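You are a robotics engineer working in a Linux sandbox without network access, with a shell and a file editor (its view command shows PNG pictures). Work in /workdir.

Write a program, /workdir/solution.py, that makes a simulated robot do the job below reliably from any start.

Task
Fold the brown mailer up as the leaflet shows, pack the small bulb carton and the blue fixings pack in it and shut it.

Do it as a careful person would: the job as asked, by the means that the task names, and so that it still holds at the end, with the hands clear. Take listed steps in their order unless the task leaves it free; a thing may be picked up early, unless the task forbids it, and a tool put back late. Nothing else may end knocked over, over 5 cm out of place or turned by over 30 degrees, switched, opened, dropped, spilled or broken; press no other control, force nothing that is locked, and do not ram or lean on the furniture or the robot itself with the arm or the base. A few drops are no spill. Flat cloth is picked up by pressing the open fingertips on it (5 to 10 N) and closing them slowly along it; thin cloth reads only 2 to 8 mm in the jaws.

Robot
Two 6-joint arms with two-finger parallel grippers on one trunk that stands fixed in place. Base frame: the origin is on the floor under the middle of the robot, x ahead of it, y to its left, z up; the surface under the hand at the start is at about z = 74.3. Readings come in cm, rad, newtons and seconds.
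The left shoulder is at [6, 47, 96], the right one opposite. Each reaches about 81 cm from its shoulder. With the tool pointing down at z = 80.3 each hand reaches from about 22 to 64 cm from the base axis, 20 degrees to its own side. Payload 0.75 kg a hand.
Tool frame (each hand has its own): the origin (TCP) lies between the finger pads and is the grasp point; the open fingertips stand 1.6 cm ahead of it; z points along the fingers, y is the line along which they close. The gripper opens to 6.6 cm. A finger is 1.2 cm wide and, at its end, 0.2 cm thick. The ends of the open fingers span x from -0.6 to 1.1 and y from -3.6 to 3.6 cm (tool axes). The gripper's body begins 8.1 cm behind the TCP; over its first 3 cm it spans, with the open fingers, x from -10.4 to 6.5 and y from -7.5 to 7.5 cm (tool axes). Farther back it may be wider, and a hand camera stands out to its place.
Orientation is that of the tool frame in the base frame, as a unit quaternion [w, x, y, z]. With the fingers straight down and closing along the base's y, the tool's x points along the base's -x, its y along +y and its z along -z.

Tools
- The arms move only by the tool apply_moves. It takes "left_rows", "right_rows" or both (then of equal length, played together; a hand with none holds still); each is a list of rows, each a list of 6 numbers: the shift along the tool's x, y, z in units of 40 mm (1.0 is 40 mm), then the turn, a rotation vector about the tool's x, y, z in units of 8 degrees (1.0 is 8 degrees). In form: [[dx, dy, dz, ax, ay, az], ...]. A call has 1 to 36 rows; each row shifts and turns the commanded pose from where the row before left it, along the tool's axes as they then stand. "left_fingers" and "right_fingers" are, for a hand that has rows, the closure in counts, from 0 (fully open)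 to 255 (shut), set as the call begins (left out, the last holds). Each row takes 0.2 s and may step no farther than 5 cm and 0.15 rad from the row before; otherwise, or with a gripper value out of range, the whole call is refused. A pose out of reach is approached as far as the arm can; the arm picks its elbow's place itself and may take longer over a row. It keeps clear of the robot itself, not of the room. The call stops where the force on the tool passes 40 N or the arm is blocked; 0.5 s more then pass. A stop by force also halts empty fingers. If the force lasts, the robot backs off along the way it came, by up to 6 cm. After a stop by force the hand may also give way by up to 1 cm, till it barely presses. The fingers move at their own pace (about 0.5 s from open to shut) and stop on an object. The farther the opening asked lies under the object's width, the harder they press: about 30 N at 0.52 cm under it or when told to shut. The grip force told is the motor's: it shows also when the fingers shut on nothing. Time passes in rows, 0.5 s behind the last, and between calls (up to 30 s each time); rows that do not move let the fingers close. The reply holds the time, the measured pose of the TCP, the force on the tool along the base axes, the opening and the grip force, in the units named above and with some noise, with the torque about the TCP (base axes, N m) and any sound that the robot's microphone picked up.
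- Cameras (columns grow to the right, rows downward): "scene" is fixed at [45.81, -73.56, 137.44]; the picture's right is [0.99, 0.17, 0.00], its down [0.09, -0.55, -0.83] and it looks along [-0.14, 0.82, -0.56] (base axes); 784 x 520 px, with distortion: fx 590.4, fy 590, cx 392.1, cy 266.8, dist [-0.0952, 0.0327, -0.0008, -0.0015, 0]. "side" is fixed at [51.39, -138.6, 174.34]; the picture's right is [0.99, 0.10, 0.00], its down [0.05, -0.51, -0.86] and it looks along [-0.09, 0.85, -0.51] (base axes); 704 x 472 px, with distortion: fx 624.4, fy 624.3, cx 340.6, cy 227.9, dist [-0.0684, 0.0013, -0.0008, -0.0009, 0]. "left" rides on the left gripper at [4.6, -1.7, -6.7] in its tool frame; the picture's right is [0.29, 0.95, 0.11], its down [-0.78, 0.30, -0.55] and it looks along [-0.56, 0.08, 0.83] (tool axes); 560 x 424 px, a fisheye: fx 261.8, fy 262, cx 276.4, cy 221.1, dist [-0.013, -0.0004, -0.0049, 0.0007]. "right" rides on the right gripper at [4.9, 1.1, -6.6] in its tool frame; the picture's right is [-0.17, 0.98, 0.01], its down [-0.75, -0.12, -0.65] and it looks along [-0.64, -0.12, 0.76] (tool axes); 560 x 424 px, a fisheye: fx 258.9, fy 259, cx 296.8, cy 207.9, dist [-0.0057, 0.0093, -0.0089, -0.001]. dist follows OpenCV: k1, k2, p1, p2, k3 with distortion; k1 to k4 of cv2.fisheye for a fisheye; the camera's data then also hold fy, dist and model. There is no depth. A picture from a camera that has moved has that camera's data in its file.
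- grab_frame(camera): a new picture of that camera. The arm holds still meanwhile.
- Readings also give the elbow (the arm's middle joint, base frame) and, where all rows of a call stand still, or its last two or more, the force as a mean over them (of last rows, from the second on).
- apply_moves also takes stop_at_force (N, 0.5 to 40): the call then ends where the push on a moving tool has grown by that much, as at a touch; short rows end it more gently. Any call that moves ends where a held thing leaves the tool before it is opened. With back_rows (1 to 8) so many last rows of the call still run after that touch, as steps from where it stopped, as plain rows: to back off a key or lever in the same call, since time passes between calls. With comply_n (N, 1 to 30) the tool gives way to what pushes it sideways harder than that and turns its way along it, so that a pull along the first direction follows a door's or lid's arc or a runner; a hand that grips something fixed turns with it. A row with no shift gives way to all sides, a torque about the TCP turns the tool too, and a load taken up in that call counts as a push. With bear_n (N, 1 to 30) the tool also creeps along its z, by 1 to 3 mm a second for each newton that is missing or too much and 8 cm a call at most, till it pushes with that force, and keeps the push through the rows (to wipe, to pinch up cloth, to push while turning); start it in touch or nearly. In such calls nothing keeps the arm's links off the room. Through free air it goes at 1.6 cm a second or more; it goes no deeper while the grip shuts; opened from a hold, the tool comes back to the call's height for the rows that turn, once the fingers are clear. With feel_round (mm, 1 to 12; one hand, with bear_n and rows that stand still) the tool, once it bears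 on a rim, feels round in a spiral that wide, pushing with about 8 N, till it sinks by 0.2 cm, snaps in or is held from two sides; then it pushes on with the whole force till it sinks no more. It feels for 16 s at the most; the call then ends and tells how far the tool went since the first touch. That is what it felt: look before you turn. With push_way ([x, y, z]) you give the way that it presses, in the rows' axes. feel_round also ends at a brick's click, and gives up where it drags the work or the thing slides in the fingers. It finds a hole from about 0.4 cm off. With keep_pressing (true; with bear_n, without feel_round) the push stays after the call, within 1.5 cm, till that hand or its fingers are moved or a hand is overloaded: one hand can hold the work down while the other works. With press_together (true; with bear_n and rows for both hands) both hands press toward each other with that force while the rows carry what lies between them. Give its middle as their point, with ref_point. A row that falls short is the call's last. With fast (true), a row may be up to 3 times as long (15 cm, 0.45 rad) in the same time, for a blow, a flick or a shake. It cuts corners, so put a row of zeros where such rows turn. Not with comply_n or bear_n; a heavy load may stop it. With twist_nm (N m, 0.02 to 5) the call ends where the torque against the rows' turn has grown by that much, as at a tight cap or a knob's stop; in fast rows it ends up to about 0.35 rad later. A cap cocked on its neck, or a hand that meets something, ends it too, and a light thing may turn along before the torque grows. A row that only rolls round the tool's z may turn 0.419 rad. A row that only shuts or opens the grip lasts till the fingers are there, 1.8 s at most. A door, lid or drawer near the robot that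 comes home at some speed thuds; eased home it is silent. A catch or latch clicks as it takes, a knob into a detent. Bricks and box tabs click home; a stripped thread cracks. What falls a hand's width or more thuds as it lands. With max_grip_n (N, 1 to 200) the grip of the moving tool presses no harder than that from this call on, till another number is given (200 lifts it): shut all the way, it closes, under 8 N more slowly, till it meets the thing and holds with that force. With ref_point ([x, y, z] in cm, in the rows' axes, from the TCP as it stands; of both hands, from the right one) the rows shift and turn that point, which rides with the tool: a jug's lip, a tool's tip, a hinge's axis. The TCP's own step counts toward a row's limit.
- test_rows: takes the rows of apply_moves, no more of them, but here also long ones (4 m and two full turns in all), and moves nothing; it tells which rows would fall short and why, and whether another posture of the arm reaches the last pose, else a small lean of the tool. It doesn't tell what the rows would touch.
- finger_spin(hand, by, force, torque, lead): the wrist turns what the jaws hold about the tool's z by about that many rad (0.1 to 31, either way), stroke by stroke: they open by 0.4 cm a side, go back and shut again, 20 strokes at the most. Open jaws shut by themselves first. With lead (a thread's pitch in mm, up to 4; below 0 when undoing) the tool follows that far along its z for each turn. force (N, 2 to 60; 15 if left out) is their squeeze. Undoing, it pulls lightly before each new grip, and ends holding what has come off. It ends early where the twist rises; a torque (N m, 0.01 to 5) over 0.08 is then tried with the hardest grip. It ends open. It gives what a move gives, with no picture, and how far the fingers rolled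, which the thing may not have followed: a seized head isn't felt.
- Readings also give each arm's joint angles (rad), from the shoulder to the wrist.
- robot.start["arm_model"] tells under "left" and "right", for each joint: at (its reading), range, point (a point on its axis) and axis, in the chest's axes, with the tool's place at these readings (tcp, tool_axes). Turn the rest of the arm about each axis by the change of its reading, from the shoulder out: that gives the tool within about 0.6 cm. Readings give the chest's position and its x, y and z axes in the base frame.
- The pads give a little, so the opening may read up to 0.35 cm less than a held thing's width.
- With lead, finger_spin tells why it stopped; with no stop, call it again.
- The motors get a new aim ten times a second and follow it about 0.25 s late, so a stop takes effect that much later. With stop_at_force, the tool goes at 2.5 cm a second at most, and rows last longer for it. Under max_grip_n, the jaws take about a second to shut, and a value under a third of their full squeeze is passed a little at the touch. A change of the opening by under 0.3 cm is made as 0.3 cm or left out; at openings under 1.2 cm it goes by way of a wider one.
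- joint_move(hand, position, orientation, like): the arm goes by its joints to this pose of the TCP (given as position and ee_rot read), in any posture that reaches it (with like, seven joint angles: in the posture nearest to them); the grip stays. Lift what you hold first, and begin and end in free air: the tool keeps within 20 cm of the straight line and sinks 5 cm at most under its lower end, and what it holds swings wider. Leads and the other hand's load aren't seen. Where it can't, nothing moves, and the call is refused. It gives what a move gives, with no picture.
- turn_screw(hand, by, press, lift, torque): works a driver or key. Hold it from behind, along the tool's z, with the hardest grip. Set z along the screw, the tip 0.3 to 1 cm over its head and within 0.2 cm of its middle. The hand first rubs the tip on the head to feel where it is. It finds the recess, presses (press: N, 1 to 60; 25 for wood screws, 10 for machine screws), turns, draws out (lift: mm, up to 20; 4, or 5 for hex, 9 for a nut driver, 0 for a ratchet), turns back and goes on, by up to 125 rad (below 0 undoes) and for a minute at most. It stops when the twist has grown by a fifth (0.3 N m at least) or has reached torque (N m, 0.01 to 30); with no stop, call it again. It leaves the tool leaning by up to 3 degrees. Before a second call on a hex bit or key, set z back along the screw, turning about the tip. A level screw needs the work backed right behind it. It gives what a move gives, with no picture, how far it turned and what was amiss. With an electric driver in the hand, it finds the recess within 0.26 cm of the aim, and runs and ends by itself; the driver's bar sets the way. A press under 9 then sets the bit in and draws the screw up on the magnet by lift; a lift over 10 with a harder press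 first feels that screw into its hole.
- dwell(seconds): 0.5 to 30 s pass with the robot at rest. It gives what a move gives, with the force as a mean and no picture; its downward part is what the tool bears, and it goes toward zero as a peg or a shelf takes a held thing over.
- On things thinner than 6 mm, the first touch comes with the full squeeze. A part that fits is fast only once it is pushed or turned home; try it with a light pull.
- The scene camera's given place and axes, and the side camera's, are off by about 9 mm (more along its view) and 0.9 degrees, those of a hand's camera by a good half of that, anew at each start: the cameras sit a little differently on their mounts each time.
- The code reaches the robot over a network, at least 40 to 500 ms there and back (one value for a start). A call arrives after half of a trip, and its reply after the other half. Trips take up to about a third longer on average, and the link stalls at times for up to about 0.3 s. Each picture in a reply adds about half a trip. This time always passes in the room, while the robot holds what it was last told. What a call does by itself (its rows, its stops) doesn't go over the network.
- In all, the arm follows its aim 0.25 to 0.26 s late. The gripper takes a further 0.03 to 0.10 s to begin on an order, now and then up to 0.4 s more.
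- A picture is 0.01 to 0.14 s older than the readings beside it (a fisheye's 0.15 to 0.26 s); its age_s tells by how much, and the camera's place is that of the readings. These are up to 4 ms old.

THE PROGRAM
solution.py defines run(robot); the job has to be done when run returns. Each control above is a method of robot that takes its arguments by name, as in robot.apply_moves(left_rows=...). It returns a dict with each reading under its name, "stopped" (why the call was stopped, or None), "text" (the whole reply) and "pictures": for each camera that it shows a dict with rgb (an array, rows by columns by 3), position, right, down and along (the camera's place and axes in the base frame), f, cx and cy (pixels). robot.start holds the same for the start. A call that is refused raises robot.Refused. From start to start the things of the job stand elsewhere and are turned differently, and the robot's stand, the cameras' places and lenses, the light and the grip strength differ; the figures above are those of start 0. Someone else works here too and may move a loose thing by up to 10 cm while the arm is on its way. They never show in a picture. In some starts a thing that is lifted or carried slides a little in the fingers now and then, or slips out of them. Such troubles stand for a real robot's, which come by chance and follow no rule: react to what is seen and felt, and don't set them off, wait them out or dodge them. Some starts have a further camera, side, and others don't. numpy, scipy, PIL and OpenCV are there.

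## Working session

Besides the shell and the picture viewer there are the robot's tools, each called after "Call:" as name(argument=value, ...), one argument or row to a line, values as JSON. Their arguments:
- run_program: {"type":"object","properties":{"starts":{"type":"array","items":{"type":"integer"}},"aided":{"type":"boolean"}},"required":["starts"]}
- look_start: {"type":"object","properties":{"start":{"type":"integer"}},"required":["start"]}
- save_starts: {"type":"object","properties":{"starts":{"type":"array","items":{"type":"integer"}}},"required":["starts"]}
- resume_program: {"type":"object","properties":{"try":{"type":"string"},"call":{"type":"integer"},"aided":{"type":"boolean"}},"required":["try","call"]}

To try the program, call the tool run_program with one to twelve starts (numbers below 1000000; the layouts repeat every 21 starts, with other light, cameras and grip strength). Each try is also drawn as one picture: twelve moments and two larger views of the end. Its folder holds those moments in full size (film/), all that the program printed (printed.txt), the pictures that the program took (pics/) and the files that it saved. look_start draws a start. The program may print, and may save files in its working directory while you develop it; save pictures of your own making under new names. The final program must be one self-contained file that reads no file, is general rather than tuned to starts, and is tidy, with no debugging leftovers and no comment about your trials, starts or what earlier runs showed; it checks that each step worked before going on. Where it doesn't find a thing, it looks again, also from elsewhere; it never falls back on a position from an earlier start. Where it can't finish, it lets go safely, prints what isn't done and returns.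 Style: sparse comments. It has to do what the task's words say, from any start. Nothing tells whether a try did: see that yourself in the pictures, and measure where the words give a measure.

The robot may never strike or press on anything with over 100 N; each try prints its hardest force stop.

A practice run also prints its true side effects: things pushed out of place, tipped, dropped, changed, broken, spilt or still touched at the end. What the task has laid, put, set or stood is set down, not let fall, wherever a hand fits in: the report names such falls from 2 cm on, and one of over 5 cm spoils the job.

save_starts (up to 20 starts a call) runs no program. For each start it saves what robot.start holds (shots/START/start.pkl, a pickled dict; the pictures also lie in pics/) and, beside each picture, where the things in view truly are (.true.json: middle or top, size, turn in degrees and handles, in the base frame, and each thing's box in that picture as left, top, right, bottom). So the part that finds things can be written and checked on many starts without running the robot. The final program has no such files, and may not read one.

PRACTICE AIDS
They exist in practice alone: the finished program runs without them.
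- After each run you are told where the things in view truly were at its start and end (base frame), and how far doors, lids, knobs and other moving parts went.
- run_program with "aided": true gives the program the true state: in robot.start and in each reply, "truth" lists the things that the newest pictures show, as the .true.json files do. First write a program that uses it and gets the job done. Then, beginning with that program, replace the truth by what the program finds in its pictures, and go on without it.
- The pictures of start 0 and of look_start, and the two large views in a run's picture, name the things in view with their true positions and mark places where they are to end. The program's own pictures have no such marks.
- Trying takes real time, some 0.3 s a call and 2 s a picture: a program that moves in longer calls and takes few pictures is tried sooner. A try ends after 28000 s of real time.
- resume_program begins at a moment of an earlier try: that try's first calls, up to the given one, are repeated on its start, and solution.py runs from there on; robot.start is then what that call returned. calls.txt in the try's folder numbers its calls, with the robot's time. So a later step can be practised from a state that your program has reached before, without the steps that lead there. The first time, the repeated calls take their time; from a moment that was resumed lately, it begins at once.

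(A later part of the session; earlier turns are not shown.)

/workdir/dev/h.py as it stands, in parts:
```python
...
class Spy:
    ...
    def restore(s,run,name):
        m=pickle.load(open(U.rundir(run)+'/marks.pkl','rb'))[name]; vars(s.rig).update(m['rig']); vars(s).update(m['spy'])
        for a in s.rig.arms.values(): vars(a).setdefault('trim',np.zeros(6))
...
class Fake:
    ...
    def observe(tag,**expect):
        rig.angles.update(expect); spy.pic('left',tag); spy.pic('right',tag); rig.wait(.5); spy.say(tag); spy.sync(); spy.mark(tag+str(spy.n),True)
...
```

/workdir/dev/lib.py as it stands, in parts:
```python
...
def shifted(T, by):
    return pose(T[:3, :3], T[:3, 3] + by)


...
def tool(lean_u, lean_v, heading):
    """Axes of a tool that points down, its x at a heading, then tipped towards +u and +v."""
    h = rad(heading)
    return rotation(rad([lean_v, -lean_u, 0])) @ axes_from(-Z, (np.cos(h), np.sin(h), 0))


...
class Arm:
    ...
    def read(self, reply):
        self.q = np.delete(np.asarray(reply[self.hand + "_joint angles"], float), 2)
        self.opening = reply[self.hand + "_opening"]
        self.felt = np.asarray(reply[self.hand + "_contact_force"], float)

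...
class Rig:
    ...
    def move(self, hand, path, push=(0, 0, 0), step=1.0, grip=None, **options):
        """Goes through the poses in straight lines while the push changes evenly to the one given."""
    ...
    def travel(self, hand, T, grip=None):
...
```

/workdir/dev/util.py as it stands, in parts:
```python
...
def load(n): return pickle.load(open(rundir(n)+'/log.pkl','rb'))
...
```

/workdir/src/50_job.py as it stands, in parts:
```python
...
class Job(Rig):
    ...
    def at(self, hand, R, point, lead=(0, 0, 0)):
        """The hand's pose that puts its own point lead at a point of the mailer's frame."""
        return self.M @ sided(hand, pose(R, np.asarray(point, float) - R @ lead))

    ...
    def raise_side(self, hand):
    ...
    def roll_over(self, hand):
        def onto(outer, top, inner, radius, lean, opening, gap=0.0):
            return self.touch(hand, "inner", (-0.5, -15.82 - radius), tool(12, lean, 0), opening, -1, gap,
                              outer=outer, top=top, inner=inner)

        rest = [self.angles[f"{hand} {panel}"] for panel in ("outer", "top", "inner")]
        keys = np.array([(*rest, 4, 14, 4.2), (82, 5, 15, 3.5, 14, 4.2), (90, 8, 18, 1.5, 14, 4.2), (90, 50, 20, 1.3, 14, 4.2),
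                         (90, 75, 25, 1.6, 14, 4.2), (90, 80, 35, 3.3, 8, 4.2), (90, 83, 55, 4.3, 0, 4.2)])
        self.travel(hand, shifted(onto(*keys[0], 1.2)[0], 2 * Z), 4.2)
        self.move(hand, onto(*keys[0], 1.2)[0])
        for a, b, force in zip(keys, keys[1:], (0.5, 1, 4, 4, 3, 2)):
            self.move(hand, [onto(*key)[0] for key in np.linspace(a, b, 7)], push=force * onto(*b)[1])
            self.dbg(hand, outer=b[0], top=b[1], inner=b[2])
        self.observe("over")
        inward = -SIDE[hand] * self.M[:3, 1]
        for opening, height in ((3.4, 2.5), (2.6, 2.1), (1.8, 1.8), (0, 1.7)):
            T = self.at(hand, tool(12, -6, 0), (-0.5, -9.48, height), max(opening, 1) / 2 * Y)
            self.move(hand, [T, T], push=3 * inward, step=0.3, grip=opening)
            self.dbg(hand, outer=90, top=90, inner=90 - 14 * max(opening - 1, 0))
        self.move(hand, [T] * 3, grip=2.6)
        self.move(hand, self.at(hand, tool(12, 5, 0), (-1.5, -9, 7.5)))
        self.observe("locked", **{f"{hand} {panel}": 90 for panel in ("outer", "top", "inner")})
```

```bash
cd /workdir && dev/o -c right -n 4 -w 400 -s 8:
```

```text
== runs/039_start6
231 d r -5.5,-3.6,3.5 lag -1,2,3 F -3,-4,14 g0.22 F=88 B=73 lbe=-10 lfe=-12 lw=1 lt=1 li=7 rbe=84 rfe=82 rw=1 ri=7
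236 held
241 d156 l 4.4,5.9,2.5 lag 4,1,1 F -6,3,4 g0.00 B=71 lbe=158
242 d156 l 4.4,5.9,2.5 lag 4,1,1 F -6,3,4 g0.00
246 ear lbe=81
250 d153 l -3.4,5.7,1.5 lag -1,-4,0 F -4,4,2 g0.00 lfe=155
251 d153 l -3.4,5.7,1.5 lag -1,-4,0 F -4,4,2 g0.00
255 ear lfe=80
259 d93 l 5.9,7.4,7.8 lag -3,-4,-2 F 9,-4,-6 g0.00 B=93 lw=4
262 d93 l 6.0,7.7,8.1 lag -1,-1,1 F 8,-4,-6 g0.00 lw=2
266 str B=89
271 d0 l 0.2,19.0,1.2 lag 3,-1,0 F -4,3,4 g3.53 lo=1 li=8
274 d26 17 l 0.3,16.7,6.6 lag 3,0,-1 F 0,1,-6 g3.53 lo=23 lt=8 li=15
277 d58 17 l 0.4,12.2,9.9 lag 4,0,0 F -5,4,1 g3.53 B=86 lbe=84 lfe=86 lo=54
280 d90 17 l 0.3,7.0,10.2 lag 2,0,1 F -7,6,1 g3.53 lbe=89 lfe=89 lo=86
284 side lbe=81 lfe=84 lo=43 lt=2 li=9
291 d82 5 15 l -0.3,11.8,9.6 lag 2,0,0 F -5,6,0 g4.18 B=84 lbe=88 lfe=89 lo=82 lt=5 li=12
294 d90 8 18 l -0.2,10.7,7.7 lag 3,-2,1 F -5,7,4 g4.18 lbe=90 lfe=90 lo=90 lt=8 li=14
297 d90 50 20 l -0.2,9.5,6.6 lag 3,-2,0 F -3,5,6 g4.21 lt=44 li=20
300 d90 75 25 l -0.2,9.0,5.4 lag 3,0,-2 F -3,4,6 g4.21 lt=81 li=18
303 d90 80 35 l 0.0,7.8,4.5 lag 4,2,-1 F -5,6,5 g4.21 lt=91 li=24
306 d90 83 55 l -0.1,7.6,3.0 lag 4,-1,0 F -5,6,3 g4.21 B=85 lt=94 li=42
309 over
312 d90 90 56 l -0.1,7.7,2.6 lag 4,-1,3 F -7,13,6 g3.31 lt=98 li=48
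 ! 313 stopped in row 3 (left hand): the held thing left the tool; the commanded pose is now the measured one []
315 d90 90 68 l 0.2,7.9,2.5 lag 0,0,0 F -3,4,0 g2.45 dM 0.2,-0.2,0.1,-0.9 li=61
318 d90 90 79 l 0.1,8.1,2.5 lag 7,-4,8 F 8,-6,0 g2.02 lt=87 li=77
321 d90 90 90 l 0.1,8.3,2.6 lag 6,-6,9 F 6,-5,1 g1.66 lt=75 li=94
326 locked dM -0.1,0.1,0.1,0.3 lbe=84 lfe=86 lo=55 lt=57 li=50
20
```

View /workdir/tmp/a.png

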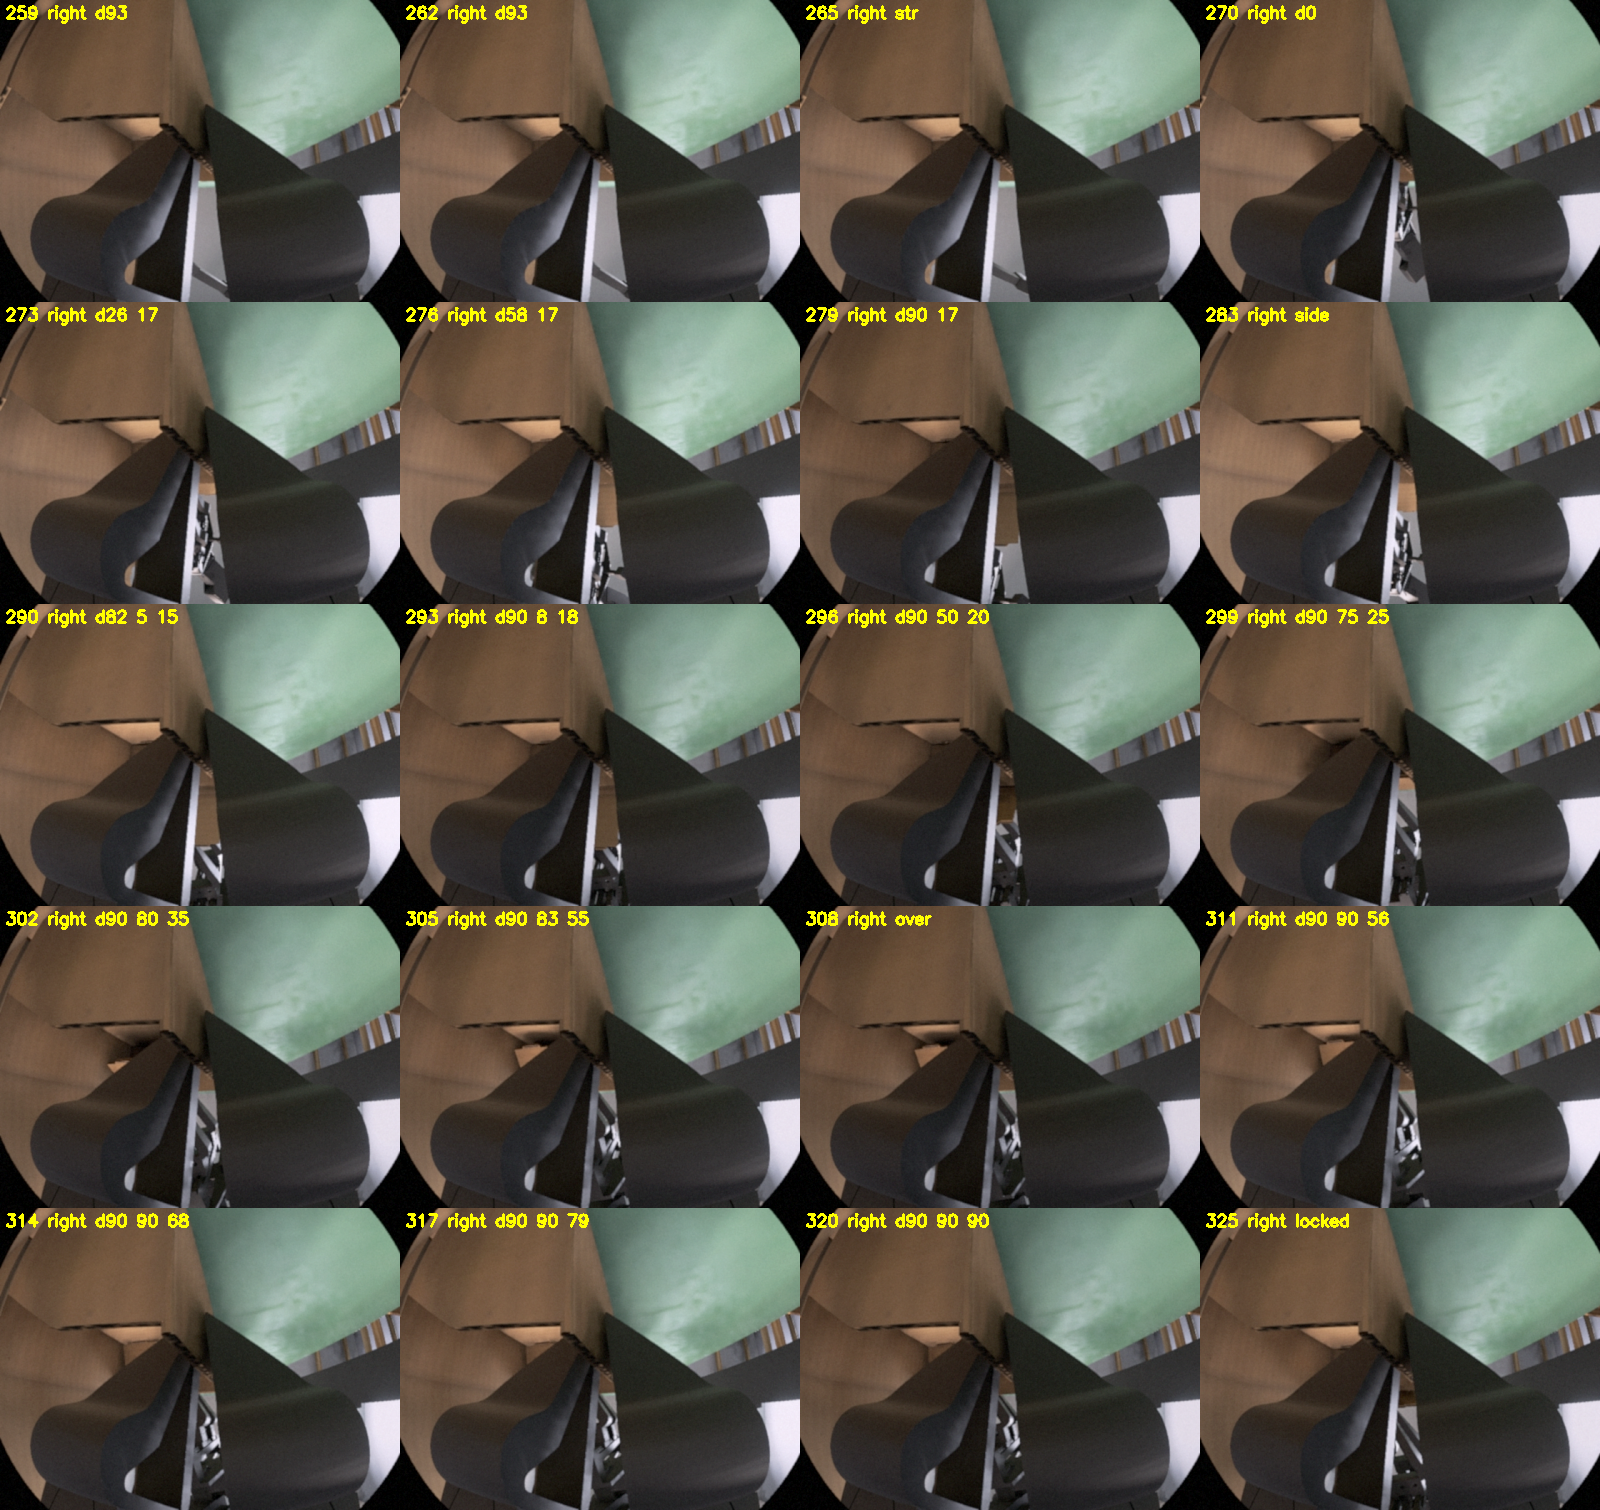

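```bash
cd /workdir && python3 - <<'E'
import sys; sys.path.insert(0,'/workdir/dev')
from h import *
for e in U.load(39):
    if 306<=e['n']<=323 and 'text' in e:
        print(e['n'],[l for l in e['text'].split('\n') if l.startswith(('left_op','left_fin','left_con'))],[round(e['ang']['left '+k],1) for k in('outer','top','inner')],e['ang']['back'])
E
python3 dev/show.py l -c scene -z 9 -n 3 -s 8,11,12 -w 450
```

```text
309 ['left_contact_force: [-2.9, 5.7, 3.1]', 'left_opening: 4.21', 'left_finger_force: 0.8'] [90.0, 94.9, 41.5] 85.1
310 ['left_contact_force: [-7.4, 13.0, 6.0]', 'left_opening: 3.31', 'left_finger_force: 4.4'] [90.4, 97.6, 48.3] 85.6
313 ['left_contact_force: [-2.7, 3.6, 0.0]', 'left_opening: 2.45', 'left_finger_force: 2.5'] [90.3, 97.2, 61.0] 85.7
316 ['left_contact_force: [8.3, -6.2, 0.4]', 'left_opening: 2.02', 'left_finger_force: 11.7'] [89.8, 86.9, 76.6] 85.8
319 ['left_contact_force: [6.4, -4.7, 1.1]', 'left_opening: 1.66', 'left_finger_force: 16.1'] [90.4, 76.0, 92.2] 85.8
322 ['left_contact_force: [0.9, -3.2, -0.9]', 'left_opening: 2.63', 'left_finger_force: 0.5'] [88.5, 76.9, 85.0] 85.8
323 ['left_contact_force: [6.1, -7.1, -3.1]', 'left_opening: 2.59', 'left_finger_force: 0.0'] [55.0, 56.8, 49.5] 85.5
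3
```

View /workdir/tmp/a.png

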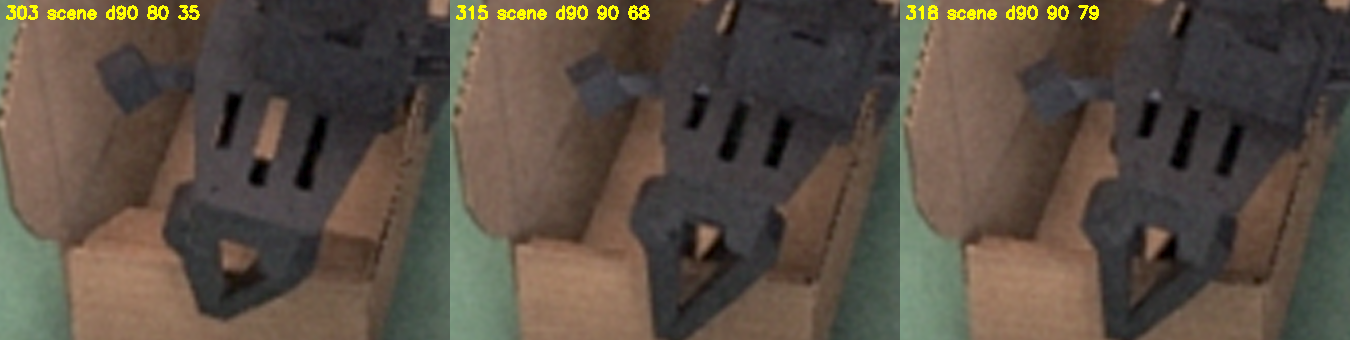

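```bash
cd /workdir && python3 - <<'E'
p='src/50_job.py'; s=open(p).read()
a=s.index('''        self.observe("over")''')
s=s[:a]+'''        self.observe("over")
        self.lock_side(hand)

    def lock_side(self, hand):
        """Pinches the foot of the double wall till the tabs drop into their slots."""
        def astride(opening, lean, height, outside=0.0):
            return self.at(hand, tool(12, lean, 0), (-0.7, -9.48 - outside, height), max(opening, 1.2) / 2 * Y)

        self.move(hand, [astride(4.2, -2, 0.95, 0.2)] * 2, push=-3 * Z, step=0.4)
        self.dbg(hand, outer=90, top=90, inner=57)
        for opening, lean, height in ((3.2, -1, 0.9), (2.3, 2, 0.8), (0, 5, 0.8), (0, 7, 0.9)):
            self.move(hand, [astride(opening, lean, height)] * 3, step=0.3, grip=opening)
            self.dbg(hand, outer=90, top=90, inner=90 - 10 * max(opening - 1, 0))
        self.move(hand, [astride(2.4, 3, 0.9, 0.5)] * 3, grip=2.4)
        self.move(hand, astride(2.4, 5, 7.5, 0.7))
        self.observe("locked", **{f"{hand} {panel}": 90 for panel in ("outer", "top", "inner")})
'''
open(p,'w').write(s)
E
dev/mk 6 <<'E'
def main(j,s):
    s.restore(39,'over309'); h,o='left','right'; j.back_limit=64; s.cam='left,scene'
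    j.lock_side(h)
E
```

```text
90 90 57 q345 -0.2 0.93 -2.0 room 0.33 hands 4.3 plat 11.2 tab 8.3/0.7 xmax 47 body lw 2.4 fing li 0.1 lo 0.2 b 0.4 F 0.4 lfe 0.5 lt 0.6
90 90 68 q345 -0.2 0.89 -2.0 room 0.35 hands 4.7 plat 11.1 tab 8.3/0.7 xmax 47 body lw 2.4 fing lo -0.0 li 0.2 lfe 0.3 b 0.4 F 0.4 lt 0.5
90 90 77 q345 -0.2 0.80 -2.0 room 0.38 hands 5.1 plat 11.0 tab 8.3/0.7 xmax 46 body lw 2.3 fing lo -0.0 li 0.1 lfe 0.3 b 0.4 F 0.5 lt 0.7
90 90 90 q345 -0.2 0.72 -2.0 room 0.42 hands 5.5 plat 10.8 tab 8.0/0.7 xmax 46 body lw 2.3 fing li -0.4 lo -0.3 lt -0.3 lfe -0.3 b 0.4 F 0.5 lbe 0.8
90 90 90 q345 -0.2 0.67 -2.1 room 0.44 hands 5.4 plat 10.8 tab 7.9/0.8 xmax 46 body lw 2.3 fing li -0.5 lt -0.4 lo -0.2 lfe -0.2 b 0.5 F 0.6 lbe 0.8
calls 319 time 12
```

Call:
resume_program(
  try="039_start6",
  call=309,
  aided=true,
)

```text
start 6: the program ran to its end; ended at 499 s after 20 calls; force stops 0; side effects: spares box front is still touched; picture: runs/040_start6/film.png
truly, at the start (base frame, cm): brown mailer middle [36.0, 5.0, 74.0], turned -97.0 degrees; small bulb carton middle [30.2, -29.1, 75.6], turned -107.0 degrees; brown mailer inside top [36.4, 5.0, 74.2], turned -97.0 degrees; blue fixings pack middle [34.4, 39.0, 74.8], turned -94.0 degrees; brown mailer left wall top middle [37.8, 20.4, 74.0], turned to 0.0 degrees (shut 90.0, open 0.0); brown mailer left inner wall middle [38.2, 23.6, 74.0], turned to 0.0 degrees (shut 90.0, open 0.0); brown mailer left outer wall middle [37.4, 17.2, 74.0], turned to -0.0 degrees (shut 90.0, open 0.0); brown mailer left front ear middle [29.2, 17.3, 74.0], turned to -0.0 degrees (shut 90.0, open 0.0); brown mailer left back ear middle [45.4, 15.4, 74.0], turned to 0.0 degrees (shut 90.0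, open 0.0); brown mailer front wall middle [27.8, 6.0, 74.0], turned to 0.0 degrees (shut 90.0, open 0.0); brown mailer back wall middle [44.3, 4.1, 74.0], turned to -0.0 degrees (shut 90.0, open 0.0); brown mailer left lid wing middle [53.6, 13.4, 74.0], turned to 0.0 degrees (shut 90.0, open 0.0); brown mailer right front ear middle [26.6, -5.3, 74.0], turned to -0.0 degrees (shut 90.0, open 0.0); brown mailer right outer wall middle [34.6, -7.1, 74.0], turned to -0.0 degrees (shut 90.0, open 0.0); brown mailer right wall top middle [34.2, -10.3, 74.0], turned to 0.0 degrees (shut 90.0, open 0.0); brown mailer right inner wall middle [33.9, -13.5, 74.0], turned to 0.0 degrees (shut 90.0, open 0.0)
truly, at the end (base frame, cm): brown mailer middle [42.7, 0.6, 74.1], turned -83.0 degrees; small bulb carton middle [30.2, -29.1, 75.6], turned -107.0 degrees; brown mailer inside top [43.1, 0.7, 74.2], turned -83.0 degrees; blue fixings pack middle [34.4, 39.0, 74.8], turned -94.0 degrees; brown mailer left inner wall middle [41.5, 10.5, 79.8], turned to 60.7 degrees (shut 90.0, open 0.0); brown mailer left wall top middle [41.2, 13.4, 79.0], turned to 56.3 degrees (shut 90.0, open 0.0); brown mailer front wall middle [37.2, 0.0, 76.9], turned to 88.2 degrees (shut 90.0, open 0.0); brown mailer left front ear middle [38.5, 9.4, 76.9], turned to 85.0 degrees (shut 90.0, open 0.0); brown mailer right front ear middle [40.7, -9.0, 76.9], turned to 81.8 degrees (shut 90.0, open 0.0); brown mailer left outer wall middle [41.4, 11.7, 76.4], turned to 51.5 degrees (shut 90.0, open 0.0); brown mailer left back ear middle [44.8, 10.2, 77.0], turned to 83.2 degrees (shut 90.0, open 0.0); brown mailer left lid wing middle [47.6, 11.6, 85.2], turned to 1.4 degrees (shut 90.0, open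 0.0); brown mailer right back ear middle [47.0, -8.2, 77.0], turned to 83.6 degrees (shut 90.0, open 0.0); brown mailer right outer wall middle [44.1, -11.5, 74.1], turned to 0.1 degrees (shut 90.0, open 0.0); brown mailer back wall middle [48.3, 1.3, 77.0], turned to 85.7 degrees (shut 90.0, open 0.0); brown mailer lid middle [48.8, 1.3, 85.1], turned to 0.5 degrees (shut 90.0, open 0.0)
truly, parts that move: brown mailer left wall top turns from 90 (shut) to 0 (open) degrees: 0 at the start, 0 to 97.4 on the way, 56.3 at the end; brown mailer left inner wall turns from 90 (shut) to 0 (open) degrees: 0 at the start, 0 to 110.4 on the way, 60.7 at the end; brown mailer left outer wall turns from 90 (shut) to 0 (open) degrees: -0 at the start, -0.1 to 90.4 on the way, 51.5 at the end; brown mailer left front ear turns from 90 (shut) to 0 (open) degrees: -0 at the start, -12.2 to 155.1 on the way, 85 at the end; brown mailer left back ear turns from 90 (shut) to 0 (open) degrees: 0 at the start, -10.4 to 158.6 on the way, 83.2 at the end; brown mailer front wall turns from 90 (shut) to 0 (open) degrees: 0 at the start, 0 to 88.7 on the way, 88.2 at the end; brown mailer back wall turns from 90 (shut) to 0 (open) degrees: -0 at the start, -0 to 92.6 on the way, 85.7 at the end; brown mailer left lid wing turns from 90 (shut) to 0 (open) degrees: 0 at the start, 0 to 3.7 on the way, 1.4 at the end
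```

```bash
cd /workdir && dev/o -c left -n 3 -w 450 -s 0,3,5
```

```text
== runs/040_start6
312 d90 90 57 l -0.8,7.3,0.7 lag 0,-3,-2 F -5,6,2 g4.21 F=88 B=86 lbe=90 lfe=90 lw=2 lo=90 lt=97 li=48 rbe=84 rfe=82 rw=1 ri=7
315 d90 90 68 l -0.7,7.6,0.5 lag 0,-2,-3 F 4,-6,-5 g3.28 li=59
 ! 316 stopped in row 4 (left hand): the held thing left the tool; the commanded pose is now the measured one []
318 d90 90 77 l -0.6,8.0,0.8 lag 0,0,0 F -1,0,-1 g2.27 dM 0.1,-0.1,0.1,-0.8 lt=81 li=85
321 d90 90 90 l -0.6,8.7,0.8 lag 2,-2,-1 F 6,-9,0 g0.86 lt=70 li=110
324 d90 90 90 l -0.7,8.7,0.8 lag 0,-2,-2 F 7,-9,1 g0.94 dM 0.0,0.0,0.1,-0.4
329 locked dM -0.2,0.2,0.1,0.3 lbe=83 lfe=85 lo=52 lt=56 li=61
3
```

View /workdir/tmp/a.png

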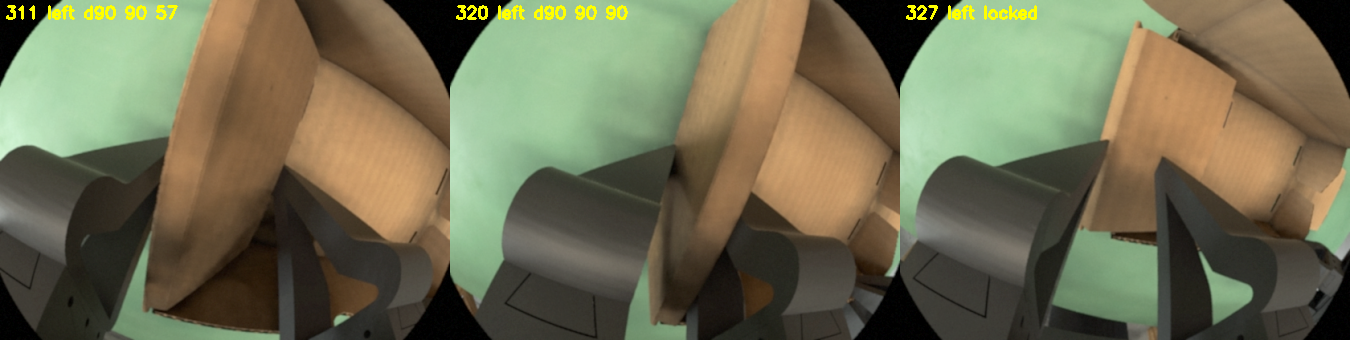

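```bash
cd /workdir && python3 - <<'E'
p='src/50_job.py'; s=open(p).read()
a=s.index('''        self.move(hand, [astride(4.2''')
s=s[:a]+'''        self.move(hand, [astride(4.2, -2, 1.3, 0.2)] * 2, push=-2 * Z, step=0.4)
        for opening, lean in ((3.2, -1), (2.3, 2), (0, 5)):
            self.move(hand, [astride(opening, lean, 1.25)] * 3, step=0.3, grip=opening)
            self.dbg(hand, outer=90, top=90, inner=90 - 10 * max(opening - 1, 0))
        for lean, force in ((2, 8), (-2, 14), (-5, 22)):
            self.move(hand, [astride(0, lean, 1.0)] * 2, push=-force * Z)
            self.dbg(hand, outer=90, top=90, inner=90)
        self.move(hand, [astride(1.8, -2, 1.0, 0.3)] * 3, grip=1.8)
        self.dbg(hand, outer=90, top=90, inner=90)
        self.move(hand, astride(2.4, 3, 7.5, 0.7), grip=2.4)
        self.observe("locked", **{f"{hand} {panel}": 90 for panel in ("outer", "top", "inner")})
'''
open(p,'w').write(s)
E
dev/mk 6 <<'E' | grep -v q345
def main(j,s):
    s.restore(39,'over309'); h,o='left','right'; j.back_limit=64; s.cam='left'
    j.lock_side(h)
E
```

```text
calls 321 time 14
```

Call:
resume_program(
  try="039_start6",
  call=309,
  aided=true,
)

```text
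start 6: the program ran to its end; ended at 501 s after 19 calls; force stops 0; side effects: spares box front is still touched; picture: runs/041_start6/film.png
truly, at the start (base frame, cm): brown mailer middle [36.0, 5.0, 74.0], turned -97.0 degrees; small bulb carton middle [30.2, -29.1, 75.6], turned -107.0 degrees; brown mailer inside top [36.4, 5.0, 74.2], turned -97.0 degrees; blue fixings pack middle [34.4, 39.0, 74.8], turned -94.0 degrees; brown mailer left wall top middle [37.8, 20.4, 74.0], turned to 0.0 degrees (shut 90.0, open 0.0); brown mailer left inner wall middle [38.2, 23.6, 74.0], turned to 0.0 degrees (shut 90.0, open 0.0); brown mailer left outer wall middle [37.4, 17.2, 74.0], turned to -0.0 degrees (shut 90.0, open 0.0); brown mailer left front ear middle [29.2, 17.3, 74.0], turned to -0.0 degrees (shut 90.0, open 0.0); brown mailer left back ear middle [45.4, 15.4, 74.0], turned to 0.0 degrees (shut 90.0, open 0.0); brown mailer front wall middle [27.8, 6.0, 74.0], turned to 0.0 degrees (shut 90.0, open 0.0); brown mailer back wall middle [44.3, 4.1, 74.0], turned to -0.0 degrees (shut 90.0, open 0.0); brown mailer left lid wing middle [53.6, 13.4, 74.0], turned to 0.0 degrees (shut 90.0, open 0.0); brown mailer right front ear middle [26.6, -5.3, 74.0], turned to -0.0 degrees (shut 90.0, open 0.0); brown mailer right outer wall middle [34.6, -7.1, 74.0], turned to -0.0 degrees (shut 90.0, open 0.0); brown mailer right wall top middle [34.2, -10.3, 74.0], turned to 0.0 degrees (shut 90.0, open 0.0); brown mailer right inner wall middle [33.9, -13.5, 74.0], turned to 0.0 degrees (shut 90.0, open 0.0)
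truly, at the end (base frame, cm): brown mailer middle [43.0, 0.4, 74.0], turned -84.0 degrees; small bulb carton middle [30.2, -29.1, 75.6], turned -107.0 degrees; brown mailer inside top [43.4, 0.4, 74.2], turned -84.0 degrees; blue fixings pack middle [34.4, 39.0, 74.8], turned -94.0 degrees; brown mailer left wall top middle [42.0, 9.3, 79.9], turned to 81.4 degrees (shut 90.0, open 0.0); brown mailer front wall middle [37.5, -0.2, 76.9], turned to 88.4 degrees (shut 90.0, open 0.0); brown mailer left inner wall middle [42.1, 9.0, 77.1], turned to 97.8 degrees (shut 90.0, open 0.0); brown mailer left outer wall middle [42.0, 9.7, 77.0], turned to 89.6 degrees (shut 90.0, open 0.0); brown mailer right front ear middle [40.8, -9.2, 76.9], turned to 81.8 degrees (shut 90.0, open 0.0); brown mailer left back ear middle [45.1, 9.7, 76.9], turned to 89.5 degrees (shut 90.0, open 0.0); brown mailer left lid wing middle [47.6, 11.2, 85.2], turned to 1.4 degrees (shut 90.0, open 0.0); brown mailer right back ear middle [47.1, -8.5, 76.9], turned to 83.6 degrees (shut 90.0, open 0.0); brown mailer right outer wall middle [44.3, -11.8, 74.0], turned to -0.0 degrees (shut 90.0, open 0.0); brown mailer back wall middle [48.5, 1.0, 77.0], turned to 87.9 degrees (shut 90.0, open 0.0); brown mailer lid middle [48.7, 1.0, 85.1], turned to 0.5 degrees (shut 90.0, open 0.0); brown mailer right wall top middle [44.6, -15.0, 74.1], turned to 0.5 degrees (shut 90.0, open 0.0)
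truly, parts that move: brown mailer left wall top turns from 90 (shut) to 0 (open) degrees: 0 at the start, 0 to 98 on the way, 81.4 at the end; brown mailer left inner wall turns from 90 (shut) to 0 (open) degrees: 0 at the start, 0 to 106.5 on the way, 97.8 at the end; brown mailer left outer wall turns from 90 (shut) to 0 (open) degrees: -0 at the start, -0 to 90.4 on the way, 89.6 at the end; brown mailer left front ear turns from 90 (shut) to 0 (open) degrees: -0 at the start, -0 to -0 on the way, -0 at the end; brown mailer left back ear turns from 90 (shut) to 0 (open) degrees: 0 at the start, 0 to 90 on the way, 89.5 at the end; brown mailer front wall turns from 90 (shut) to 0 (open) degrees: 0 at the start, 0 to 88.4 on the way, 88.4 at the end; brown mailer back wall turns from 90 (shut) to 0 (open) degrees: -0 at the start, -0 to 87.9 on the way, 87.9 at the end; brown mailer left lid wing turns from 90 (shut) to 0 (open) degrees: 0 at the start, 0 to 1.5 on the way, 1.4 at the end
```

```bash
cd /workdir && dev/o -c left -n 3 -w 450 -s 2,5,7
```

```text
== runs/041_start6
312 d90 90 68 l -0.5,7.6,1.2 lag 2,-2,0 F 6,-8,-4 g3.06 dM 0.1,-0.1,0.1,-0.7 F=88 B=86 lbe=90 lfe=90 lw=2 lo=90 lt=98 li=58 rbe=84 rfe=82 rw=1 ri=7
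 ! 313 stopped in row 4 (left hand): the held thing left the tool; the commanded pose is now the measured one []
314 d90 90 77 l -0.5,8.1,1.3 lag 0,0,0 F 0,0,0 g2.30 lt=84 li=81
316 d90 90 90 l -0.5,8.6,1.3 lag 2,-3,0 F 7,-8,0 g0.90 lt=74 li=106
318 d90 90 90 l -0.7,8.7,1.1 lag 1,-1,1 F -7,9,23 g0.83 lt=78 li=102
 ! 319 None ['heard: click, click']
320 d90 90 90 l -0.6,8.7,1.2 lag 1,-2,2 F -8,10,27 g0.83 lt=80 li=100
322 d90 90 90 l -0.6,8.7,0.9 lag 1,-1,0 F -6,9,31 g0.90
324 d90 90 90 l -1.0,9.0,0.3 lag -3,1,-7 F 2,-3,-2 g1.80 B=88 lt=81 li=98
328 locked
3
```

```bash
cd /workdir && python3 - <<'E'
p='src/50_job.py'; s=open(p).read()
a=s.index('''    def lock_side''')
s=s[:a]+'''    def astride(self, hand, opening, lean, height, outside=0.0):
        """A pose with one finger on each side of a side wall."""
        return self.at(hand, tool(12, lean, 0), (-0.7, -9.48 - outside, height), max(opening, 1.2) / 2 * Y)

    def lock_side(self, hand):
        """Pinches the foot of the double wall and draws it down till the tabs click into their slots."""
        self.move(hand, [self.astride(hand, 4.2, -2, 1.3, 0.2)] * 2, push=-2 * Z, step=0.4)
        self.heard = ""
        for opening, lean in ((3.2, -1), (2.3, 2), (0, 5)):
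            self.move(hand, [self.astride(hand, opening, lean, 1.25)] * 3, step=0.3, grip=opening)
        self.dbg(hand, outer=90, top=90, inner=90)
        for lean, force in ((1, 9), (-3, 15), (-5, 19), (3, 19), (-5, 23)):
            self.move(hand, [self.astride(hand, 0, lean, 1.0)] * 2, push=-force * Z)
            self.dbg(hand, outer=90, top=90, inner=90)
            if force > 10 and self.heard.count("click") > 1:
                break
        self.move(hand, [self.astride(hand, 0, 0, 1.1)] * 2, push=-4 * Z)
        self.unclamp(hand)
        self.observe("locked", **{f"{hand} {panel}": 90 for panel in ("outer", "top", "inner")})

    def clamp_side(self, hand):
        self.travel(hand, self.astride(hand, 2.4, 5, 7.5, 0.6), 2.4)
        self.move(hand, self.astride(hand, 2.4, 5, 2, 0.6))
        self.move(hand, [self.astride(hand, 0, 5, 2)] * 4, grip=0)
        self.move(hand, self.astride(hand, 0, 5, 2), push=-10 * Z)

    def unclamp(self, hand, opening=2.4):
        T = self.arms[hand].goal
        self.move(hand, [T] * 2)
        self.move(hand, [T] * 3, grip=opening)
        self.move(hand, shifted(T, T[:3, 2] / T[2, 2] * (self.M[2, 3] + 7.5 - T[2, 3])))
'''
open(p,'w').write(s)
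E
dev/mk 6 <<'E'
def main(j,s):
    s.restore(41,'locked328'); h,o='left','right'; j.back_limit=64; s.cam='left'
    j.clamp_side(h); j.unclamp(o); j.observe('held')
    j.raise_side(o); j.roll_over(o); j.unclamp(h); j.observe('box')
E
```

```text
-0 q345 1.0 0.82 -0.5 room 0.43 hands 20.2 plat 22.4 tab 3.1/-0.0 xmax 58 body rw 6.5 fing ri -0.1
26 17 q345 0.9 0.86 -0.4 room 0.54 hands 16.8 plat 22.7 tab 8.5/5.4 xmax 58 body rw 6.0 fing ri 0.1
58 17 q345 0.7 0.87 -0.0 room 0.58 hands 12.1 plat 22.9 tab 13.1/8.8 xmax 57 body T 4.4 fing ri 0.0
90 17 q345 0.4 0.98 0.4 room 0.48 hands 6.9 plat 22.7 tab 15.5/9.4 xmax 56 body T 1.2 fing ri 0.0
82 5 15 q345 0.1 0.71 -2.6 room 0.32 hands 10.3 plat 16.1 tab 15.4/8.9 xmax 49 body rw 4.6 fing ri 0.0
90 8 18 q345 0.1 0.67 -2.6 room 0.34 hands 8.7 plat 15.2 tab 13.4/7.0 xmax 49 body rw 2.7 fing ri -0.0
90 50 20 q345 0.1 0.66 -2.6 room 0.36 hands 7.2 plat 14.7 tab 12.4/5.9 xmax 49 body rw 1.9 fing ri -0.0
90 75 25 q345 0.1 0.65 -2.5 room 0.37 hands 6.4 plat 14.3 tab 11.4/4.9 xmax 49 body rw 1.6 fing ri 0.0
90 80 35 q345 -0.1 0.76 -2.4 room 0.46 hands 3.8 plat 13.8 tab 11.4/4.2 xmax 49 body rw 1.7 fing rfe -0.1 ri 0.0 ro 0.2 rt 0.6 rbe 0.6
90 83 55 q345 -0.2 0.89 -2.3 room 0.37 hands 2.4 plat 13.4 tab 10.5/2.9 xmax 49 body rw 1.8 fing rfe -0.0 ri 0.0 ro 0.3 rt 0.6 rbe 0.7
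90 90 90 q345 -0.1 0.72 -2.3 room 0.40 hands 4.3 plat 13.0 tab 8.5/1.2 xmax 49 body rw 1.9 fing rfe -0.5 ri -0.4 ro -0.4 rt -0.3 F 0.8 rbe 0.8
90 90 90 q345 -0.2 0.80 -2.3 room 0.37 hands 3.7 plat 12.9 tab 8.5/0.9 xmax 49 body rw 1.9 fing rfe -0.6 ro -0.4 ri -0.3 rt 0.0 F 0.6 b 0.6 rbe 0.8
90 90 90 q345 -0.2 0.88 -2.2 room 0.34 hands 3.0 plat 12.8 tab 8.4/0.9 xmax 48 body rw 1.9 fing rfe -0.7 ro -0.5 rt -0.3 ri -0.3 F 0.5 b 0.6 rbe 0.8
90 90 90 q345 -0.3 0.93 -2.2 room 0.32 hands 2.6 plat 12.7 tab 8.1/0.8 xmax 48 body rw 1.9 fing rfe -0.7 ro -0.6 rt -0.5 ri -0.2 F 0.4 b 0.5 rbe 0.8
90 90 90 q345 -0.1 0.76 -2.3 room 0.39 hands 4.0 plat 12.9 tab 8.4/0.9 xmax 49 body rw 1.8 fing rfe -0.5 ro -0.4 ri -0.4 rt -0.1 F 0.6 b 0.6 rbe 0.8
90 90 90 q345 -0.3 0.93 -2.2 room 0.32 hands 2.6 plat 12.7 tab 8.1/0.8 xmax 48 body rw 1.9 fing rfe -0.7 ro -0.6 rt -0.5 ri -0.2 F 0.4 b 0.5 rbe 0.8
calls 382 time 74
```

Call:
resume_program(
  try="041_start6",
  call=328,
  aided=true,
)

```text
start 6: the program ran to its end; ended at 582 s after 71 calls; force stops 0; side effects: none; picture: runs/042_start6/film.png
truly, at the start (base frame, cm): brown mailer middle [36.0, 5.0, 74.0], turned -97.0 degrees; small bulb carton middle [30.2, -29.1, 75.6], turned -107.0 degrees; brown mailer inside top [36.4, 5.0, 74.2], turned -97.0 degrees; blue fixings pack middle [34.4, 39.0, 74.8], turned -94.0 degrees; brown mailer left wall top middle [37.8, 20.4, 74.0], turned to 0.0 degrees (shut 90.0, open 0.0); brown mailer left inner wall middle [38.2, 23.6, 74.0], turned to 0.0 degrees (shut 90.0, open 0.0); brown mailer left outer wall middle [37.4, 17.2, 74.0], turned to -0.0 degrees (shut 90.0, open 0.0); brown mailer left front ear middle [29.2, 17.3, 74.0], turned to -0.0 degrees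 (shut 90.0, open 0.0); brown mailer left back ear middle [45.4, 15.4, 74.0], turned to 0.0 degrees (shut 90.0, open 0.0); brown mailer front wall middle [27.8, 6.0, 74.0], turned to 0.0 degrees (shut 90.0, open 0.0); brown mailer back wall middle [44.3, 4.1, 74.0], turned to -0.0 degrees (shut 90.0, open 0.0); brown mailer left lid wing middle [53.6, 13.4, 74.0], turned to 0.0 degrees (shut 90.0, open 0.0); brown mailer right front ear middle [26.6, -5.3, 74.0], turned to -0.0 degrees (shut 90.0, open 0.0); brown mailer right outer wall middle [34.6, -7.1, 74.0], turned to -0.0 degrees (shut 90.0, open 0.0); brown mailer right wall top middle [34.2, -10.3, 74.0], turned to 0.0 degrees (shut 90.0, open 0.0); brown mailer right inner wall middle [33.9, -13.5, 74.0], turned to 0.0 degrees (shut 90.0, open 0.0)
truly, at the end (base frame, cm): brown mailer middle [43.1, 0.5, 74.0], turned -85.0 degrees; small bulb carton middle [30.2, -29.1, 75.6], turned -107.0 degrees; brown mailer inside top [43.4, 0.5, 74.2], turned -85.0 degrees; blue fixings pack middle [34.4, 39.0, 74.8], turned -94.0 degrees; brown mailer right wall top middle [43.9, -8.5, 79.9], turned to 80.4 degrees (shut 90.0, open 0.0); brown mailer left wall top middle [42.2, 9.5, 79.9], turned to 85.5 degrees (shut 90.0, open 0.0); brown mailer right front ear middle [40.8, -8.8, 76.9], turned to 89.5 degrees (shut 90.0, open 0.0); brown mailer right inner wall middle [43.8, -8.1, 77.1], turned to 98.8 degrees (shut 90.0, open 0.0); brown mailer right outer wall middle [43.9, -8.8, 77.0], turned to 89.6 degrees (shut 90.0, open 0.0); brown mailer left front ear middle [39.2, 9.2, 76.9], turned to 89.5 degrees (shut 90.0, open 0.0); brown mailer left inner wall middle [42.3, 9.1, 77.1], turned to 93.7 degrees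 (shut 90.0, open 0.0); brown mailer left outer wall middle [42.2, 9.8, 77.0], turned to 89.5 degrees (shut 90.0, open 0.0); brown mailer right back ear middle [46.9, -8.2, 76.9], turned to 89.5 degrees (shut 90.0, open 0.0); brown mailer left lid wing middle [47.6, 11.3, 85.2], turned to 1.4 degrees (shut 90.0, open 0.0); brown mailer right lid wing middle [49.5, -9.3, 85.2], turned to 1.3 degrees (shut 90.0, open 0.0); brown mailer left back ear middle [45.3, 9.8, 76.9], turned to 89.5 degrees (shut 90.0, open 0.0)
truly, parts that move: brown mailer left wall top turns from 90 (shut) to 0 (open) degrees: 0 at the start, 0 to 98 on the way, 85.5 at the end; brown mailer left inner wall turns from 90 (shut) to 0 (open) degrees: 0 at the start, 0 to 106.5 on the way, 93.7 at the end; brown mailer left outer wall turns from 90 (shut) to 0 (open) degrees: -0 at the start, -0 to 90.4 on the way, 89.5 at the end; brown mailer left front ear turns from 90 (shut) to 0 (open) degrees: -0 at the start, -0 to 89.5 on the way, 89.5 at the end; brown mailer left back ear turns from 90 (shut) to 0 (open) degrees: 0 at the start, 0 to 90 on the way, 89.5 at the end; brown mailer front wall turns from 90 (shut) to 0 (open) degrees: 0 at the start, 0 to 89 on the way, 89 at the end; brown mailer back wall turns from 90 (shut) to 0 (open) degrees: -0 at the start, -0 to 88.2 on the way, 88.2 at the end; brown mailer left lid wing turns from 90 (shut) to 0 (open) degrees: 0 at the start, 0 to 1.5 on the way, 1.4 at the end
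```

```bash
cd /workdir && dev/o
```

```text
== runs/042_start6
338 held dM -0.1,0.3,0.4,0.3 tilt2 F=89 B=88 lbe=90 lfe=90 lw=1 lo=90 lt=83 li=97 rbe=84 rfe=82 rw=1 ri=7
342 d0 r 0.7,-18.8,2.6 lag 6,4,13 F -5,-4,3 g3.53 dM 0.0,-0.1,0.6,-0.3 tilt3 ro=1 ri=8
344 d26 17 r 0.6,-16.5,7.9 lag 6,3,13 F 1,0,-5 g3.53 dM 0.0,0.1,1.2,-0.3 tilt5 ro=17 rt=8 ri=16
346 d58 17 r 0.6,-12.4,11.4 lag 6,0,15 F -1,-2,-4 g3.53 dM 0.0,0.2,1.1,-0.3 tilt5 lt=84 li=96 rfe=85 ro=49
348 d90 17 r 0.6,-7.0,11.8 lag 6,1,17 F -6,-6,0 g3.53 dM 0.1,0.1,0.8,-0.3 tilt4 rbe=89 rfe=89 ro=82 rt=7 ri=14
352 side dM 0.1,0.0,0.7,-0.4 tilt4 rbe=84 rfe=84 ro=40 rt=2 ri=9
358 d82 5 15 r 0.0,-11.6,11.1 lag 5,3,15 F -6,-6,0 g4.18 dM 0.0,0.1,0.7,-0.2 tilt4 rbe=88 rfe=88 ro=80 rt=4 ri=12
360 d90 8 18 r 0.1,-10.4,9.3 lag 5,6,17 F -5,-6,2 g4.18 dM 0.0,0.0,0.6,-0.2 tilt3 rbe=90 rfe=90 ro=90
362 d90 50 20 r 0.2,-9.5,8.1 lag 7,3,15 F -4,-7,3 g4.18 dM 0.0,-0.1,0.3,-0.1 tilt1 rt=23 ri=21
364 d90 75 25 r 0.3,-9.0,6.9 lag 7,1,13 F -6,-6,4 g4.18 dM 0.0,-0.2,0.1,-0.2 rt=42
366 d90 80 35 r 0.5,-8.0,6.0 lag 10,-3,14 F -6,-7,3 g4.18 rt=69
368 d90 83 55 r 0.5,-7.7,4.7 lag 10,1,17 F -5,-7,4 g4.18 rt=92 ri=20
371 over
 ! 374 stopped in row 3 (right hand): the held thing left the tool; the commanded pose is now the measured one []
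376 d90 90 90 r 0.4,-8.2,3.0 lag 10,8,17 F 5,5,11 g1.73 dM 0.1,0.2,0.1,0.7 ro=89 rt=91 ri=72
378 d90 90 90 r 0.4,-8.2,2.9 lag 11,8,19 F -7,-8,31 g1.73
380 d90 90 90 r 0.4,-8.2,2.8 lag 10,8,18 F -7,-9,36 g1.84
382 d90 90 90 r 0.4,-8.1,2.7 lag 10,8,17 F -4,-7,37 g1.87 rt=88 ri=75
384 d90 90 90 r 0.3,-8.2,2.1 lag 10,8,11 F 9,11,25 g1.58 rt=79 ri=90
386 d90 90 90 r -0.6,-8.8,0.2 lag 1,1,-7 F -1,0,26 g0.86 dM -0.2,0.1,0.1,-0.2 ro=90 rt=78 ri=103
393 locked dM -0.3,0.1,0.4,-0.7 tilt2 lt=86 li=95 rt=80 ri=99
 ! 395 None ['heard: click, click']
399 box dM 0.4,-0.2,0.1,0.1 li=94
```

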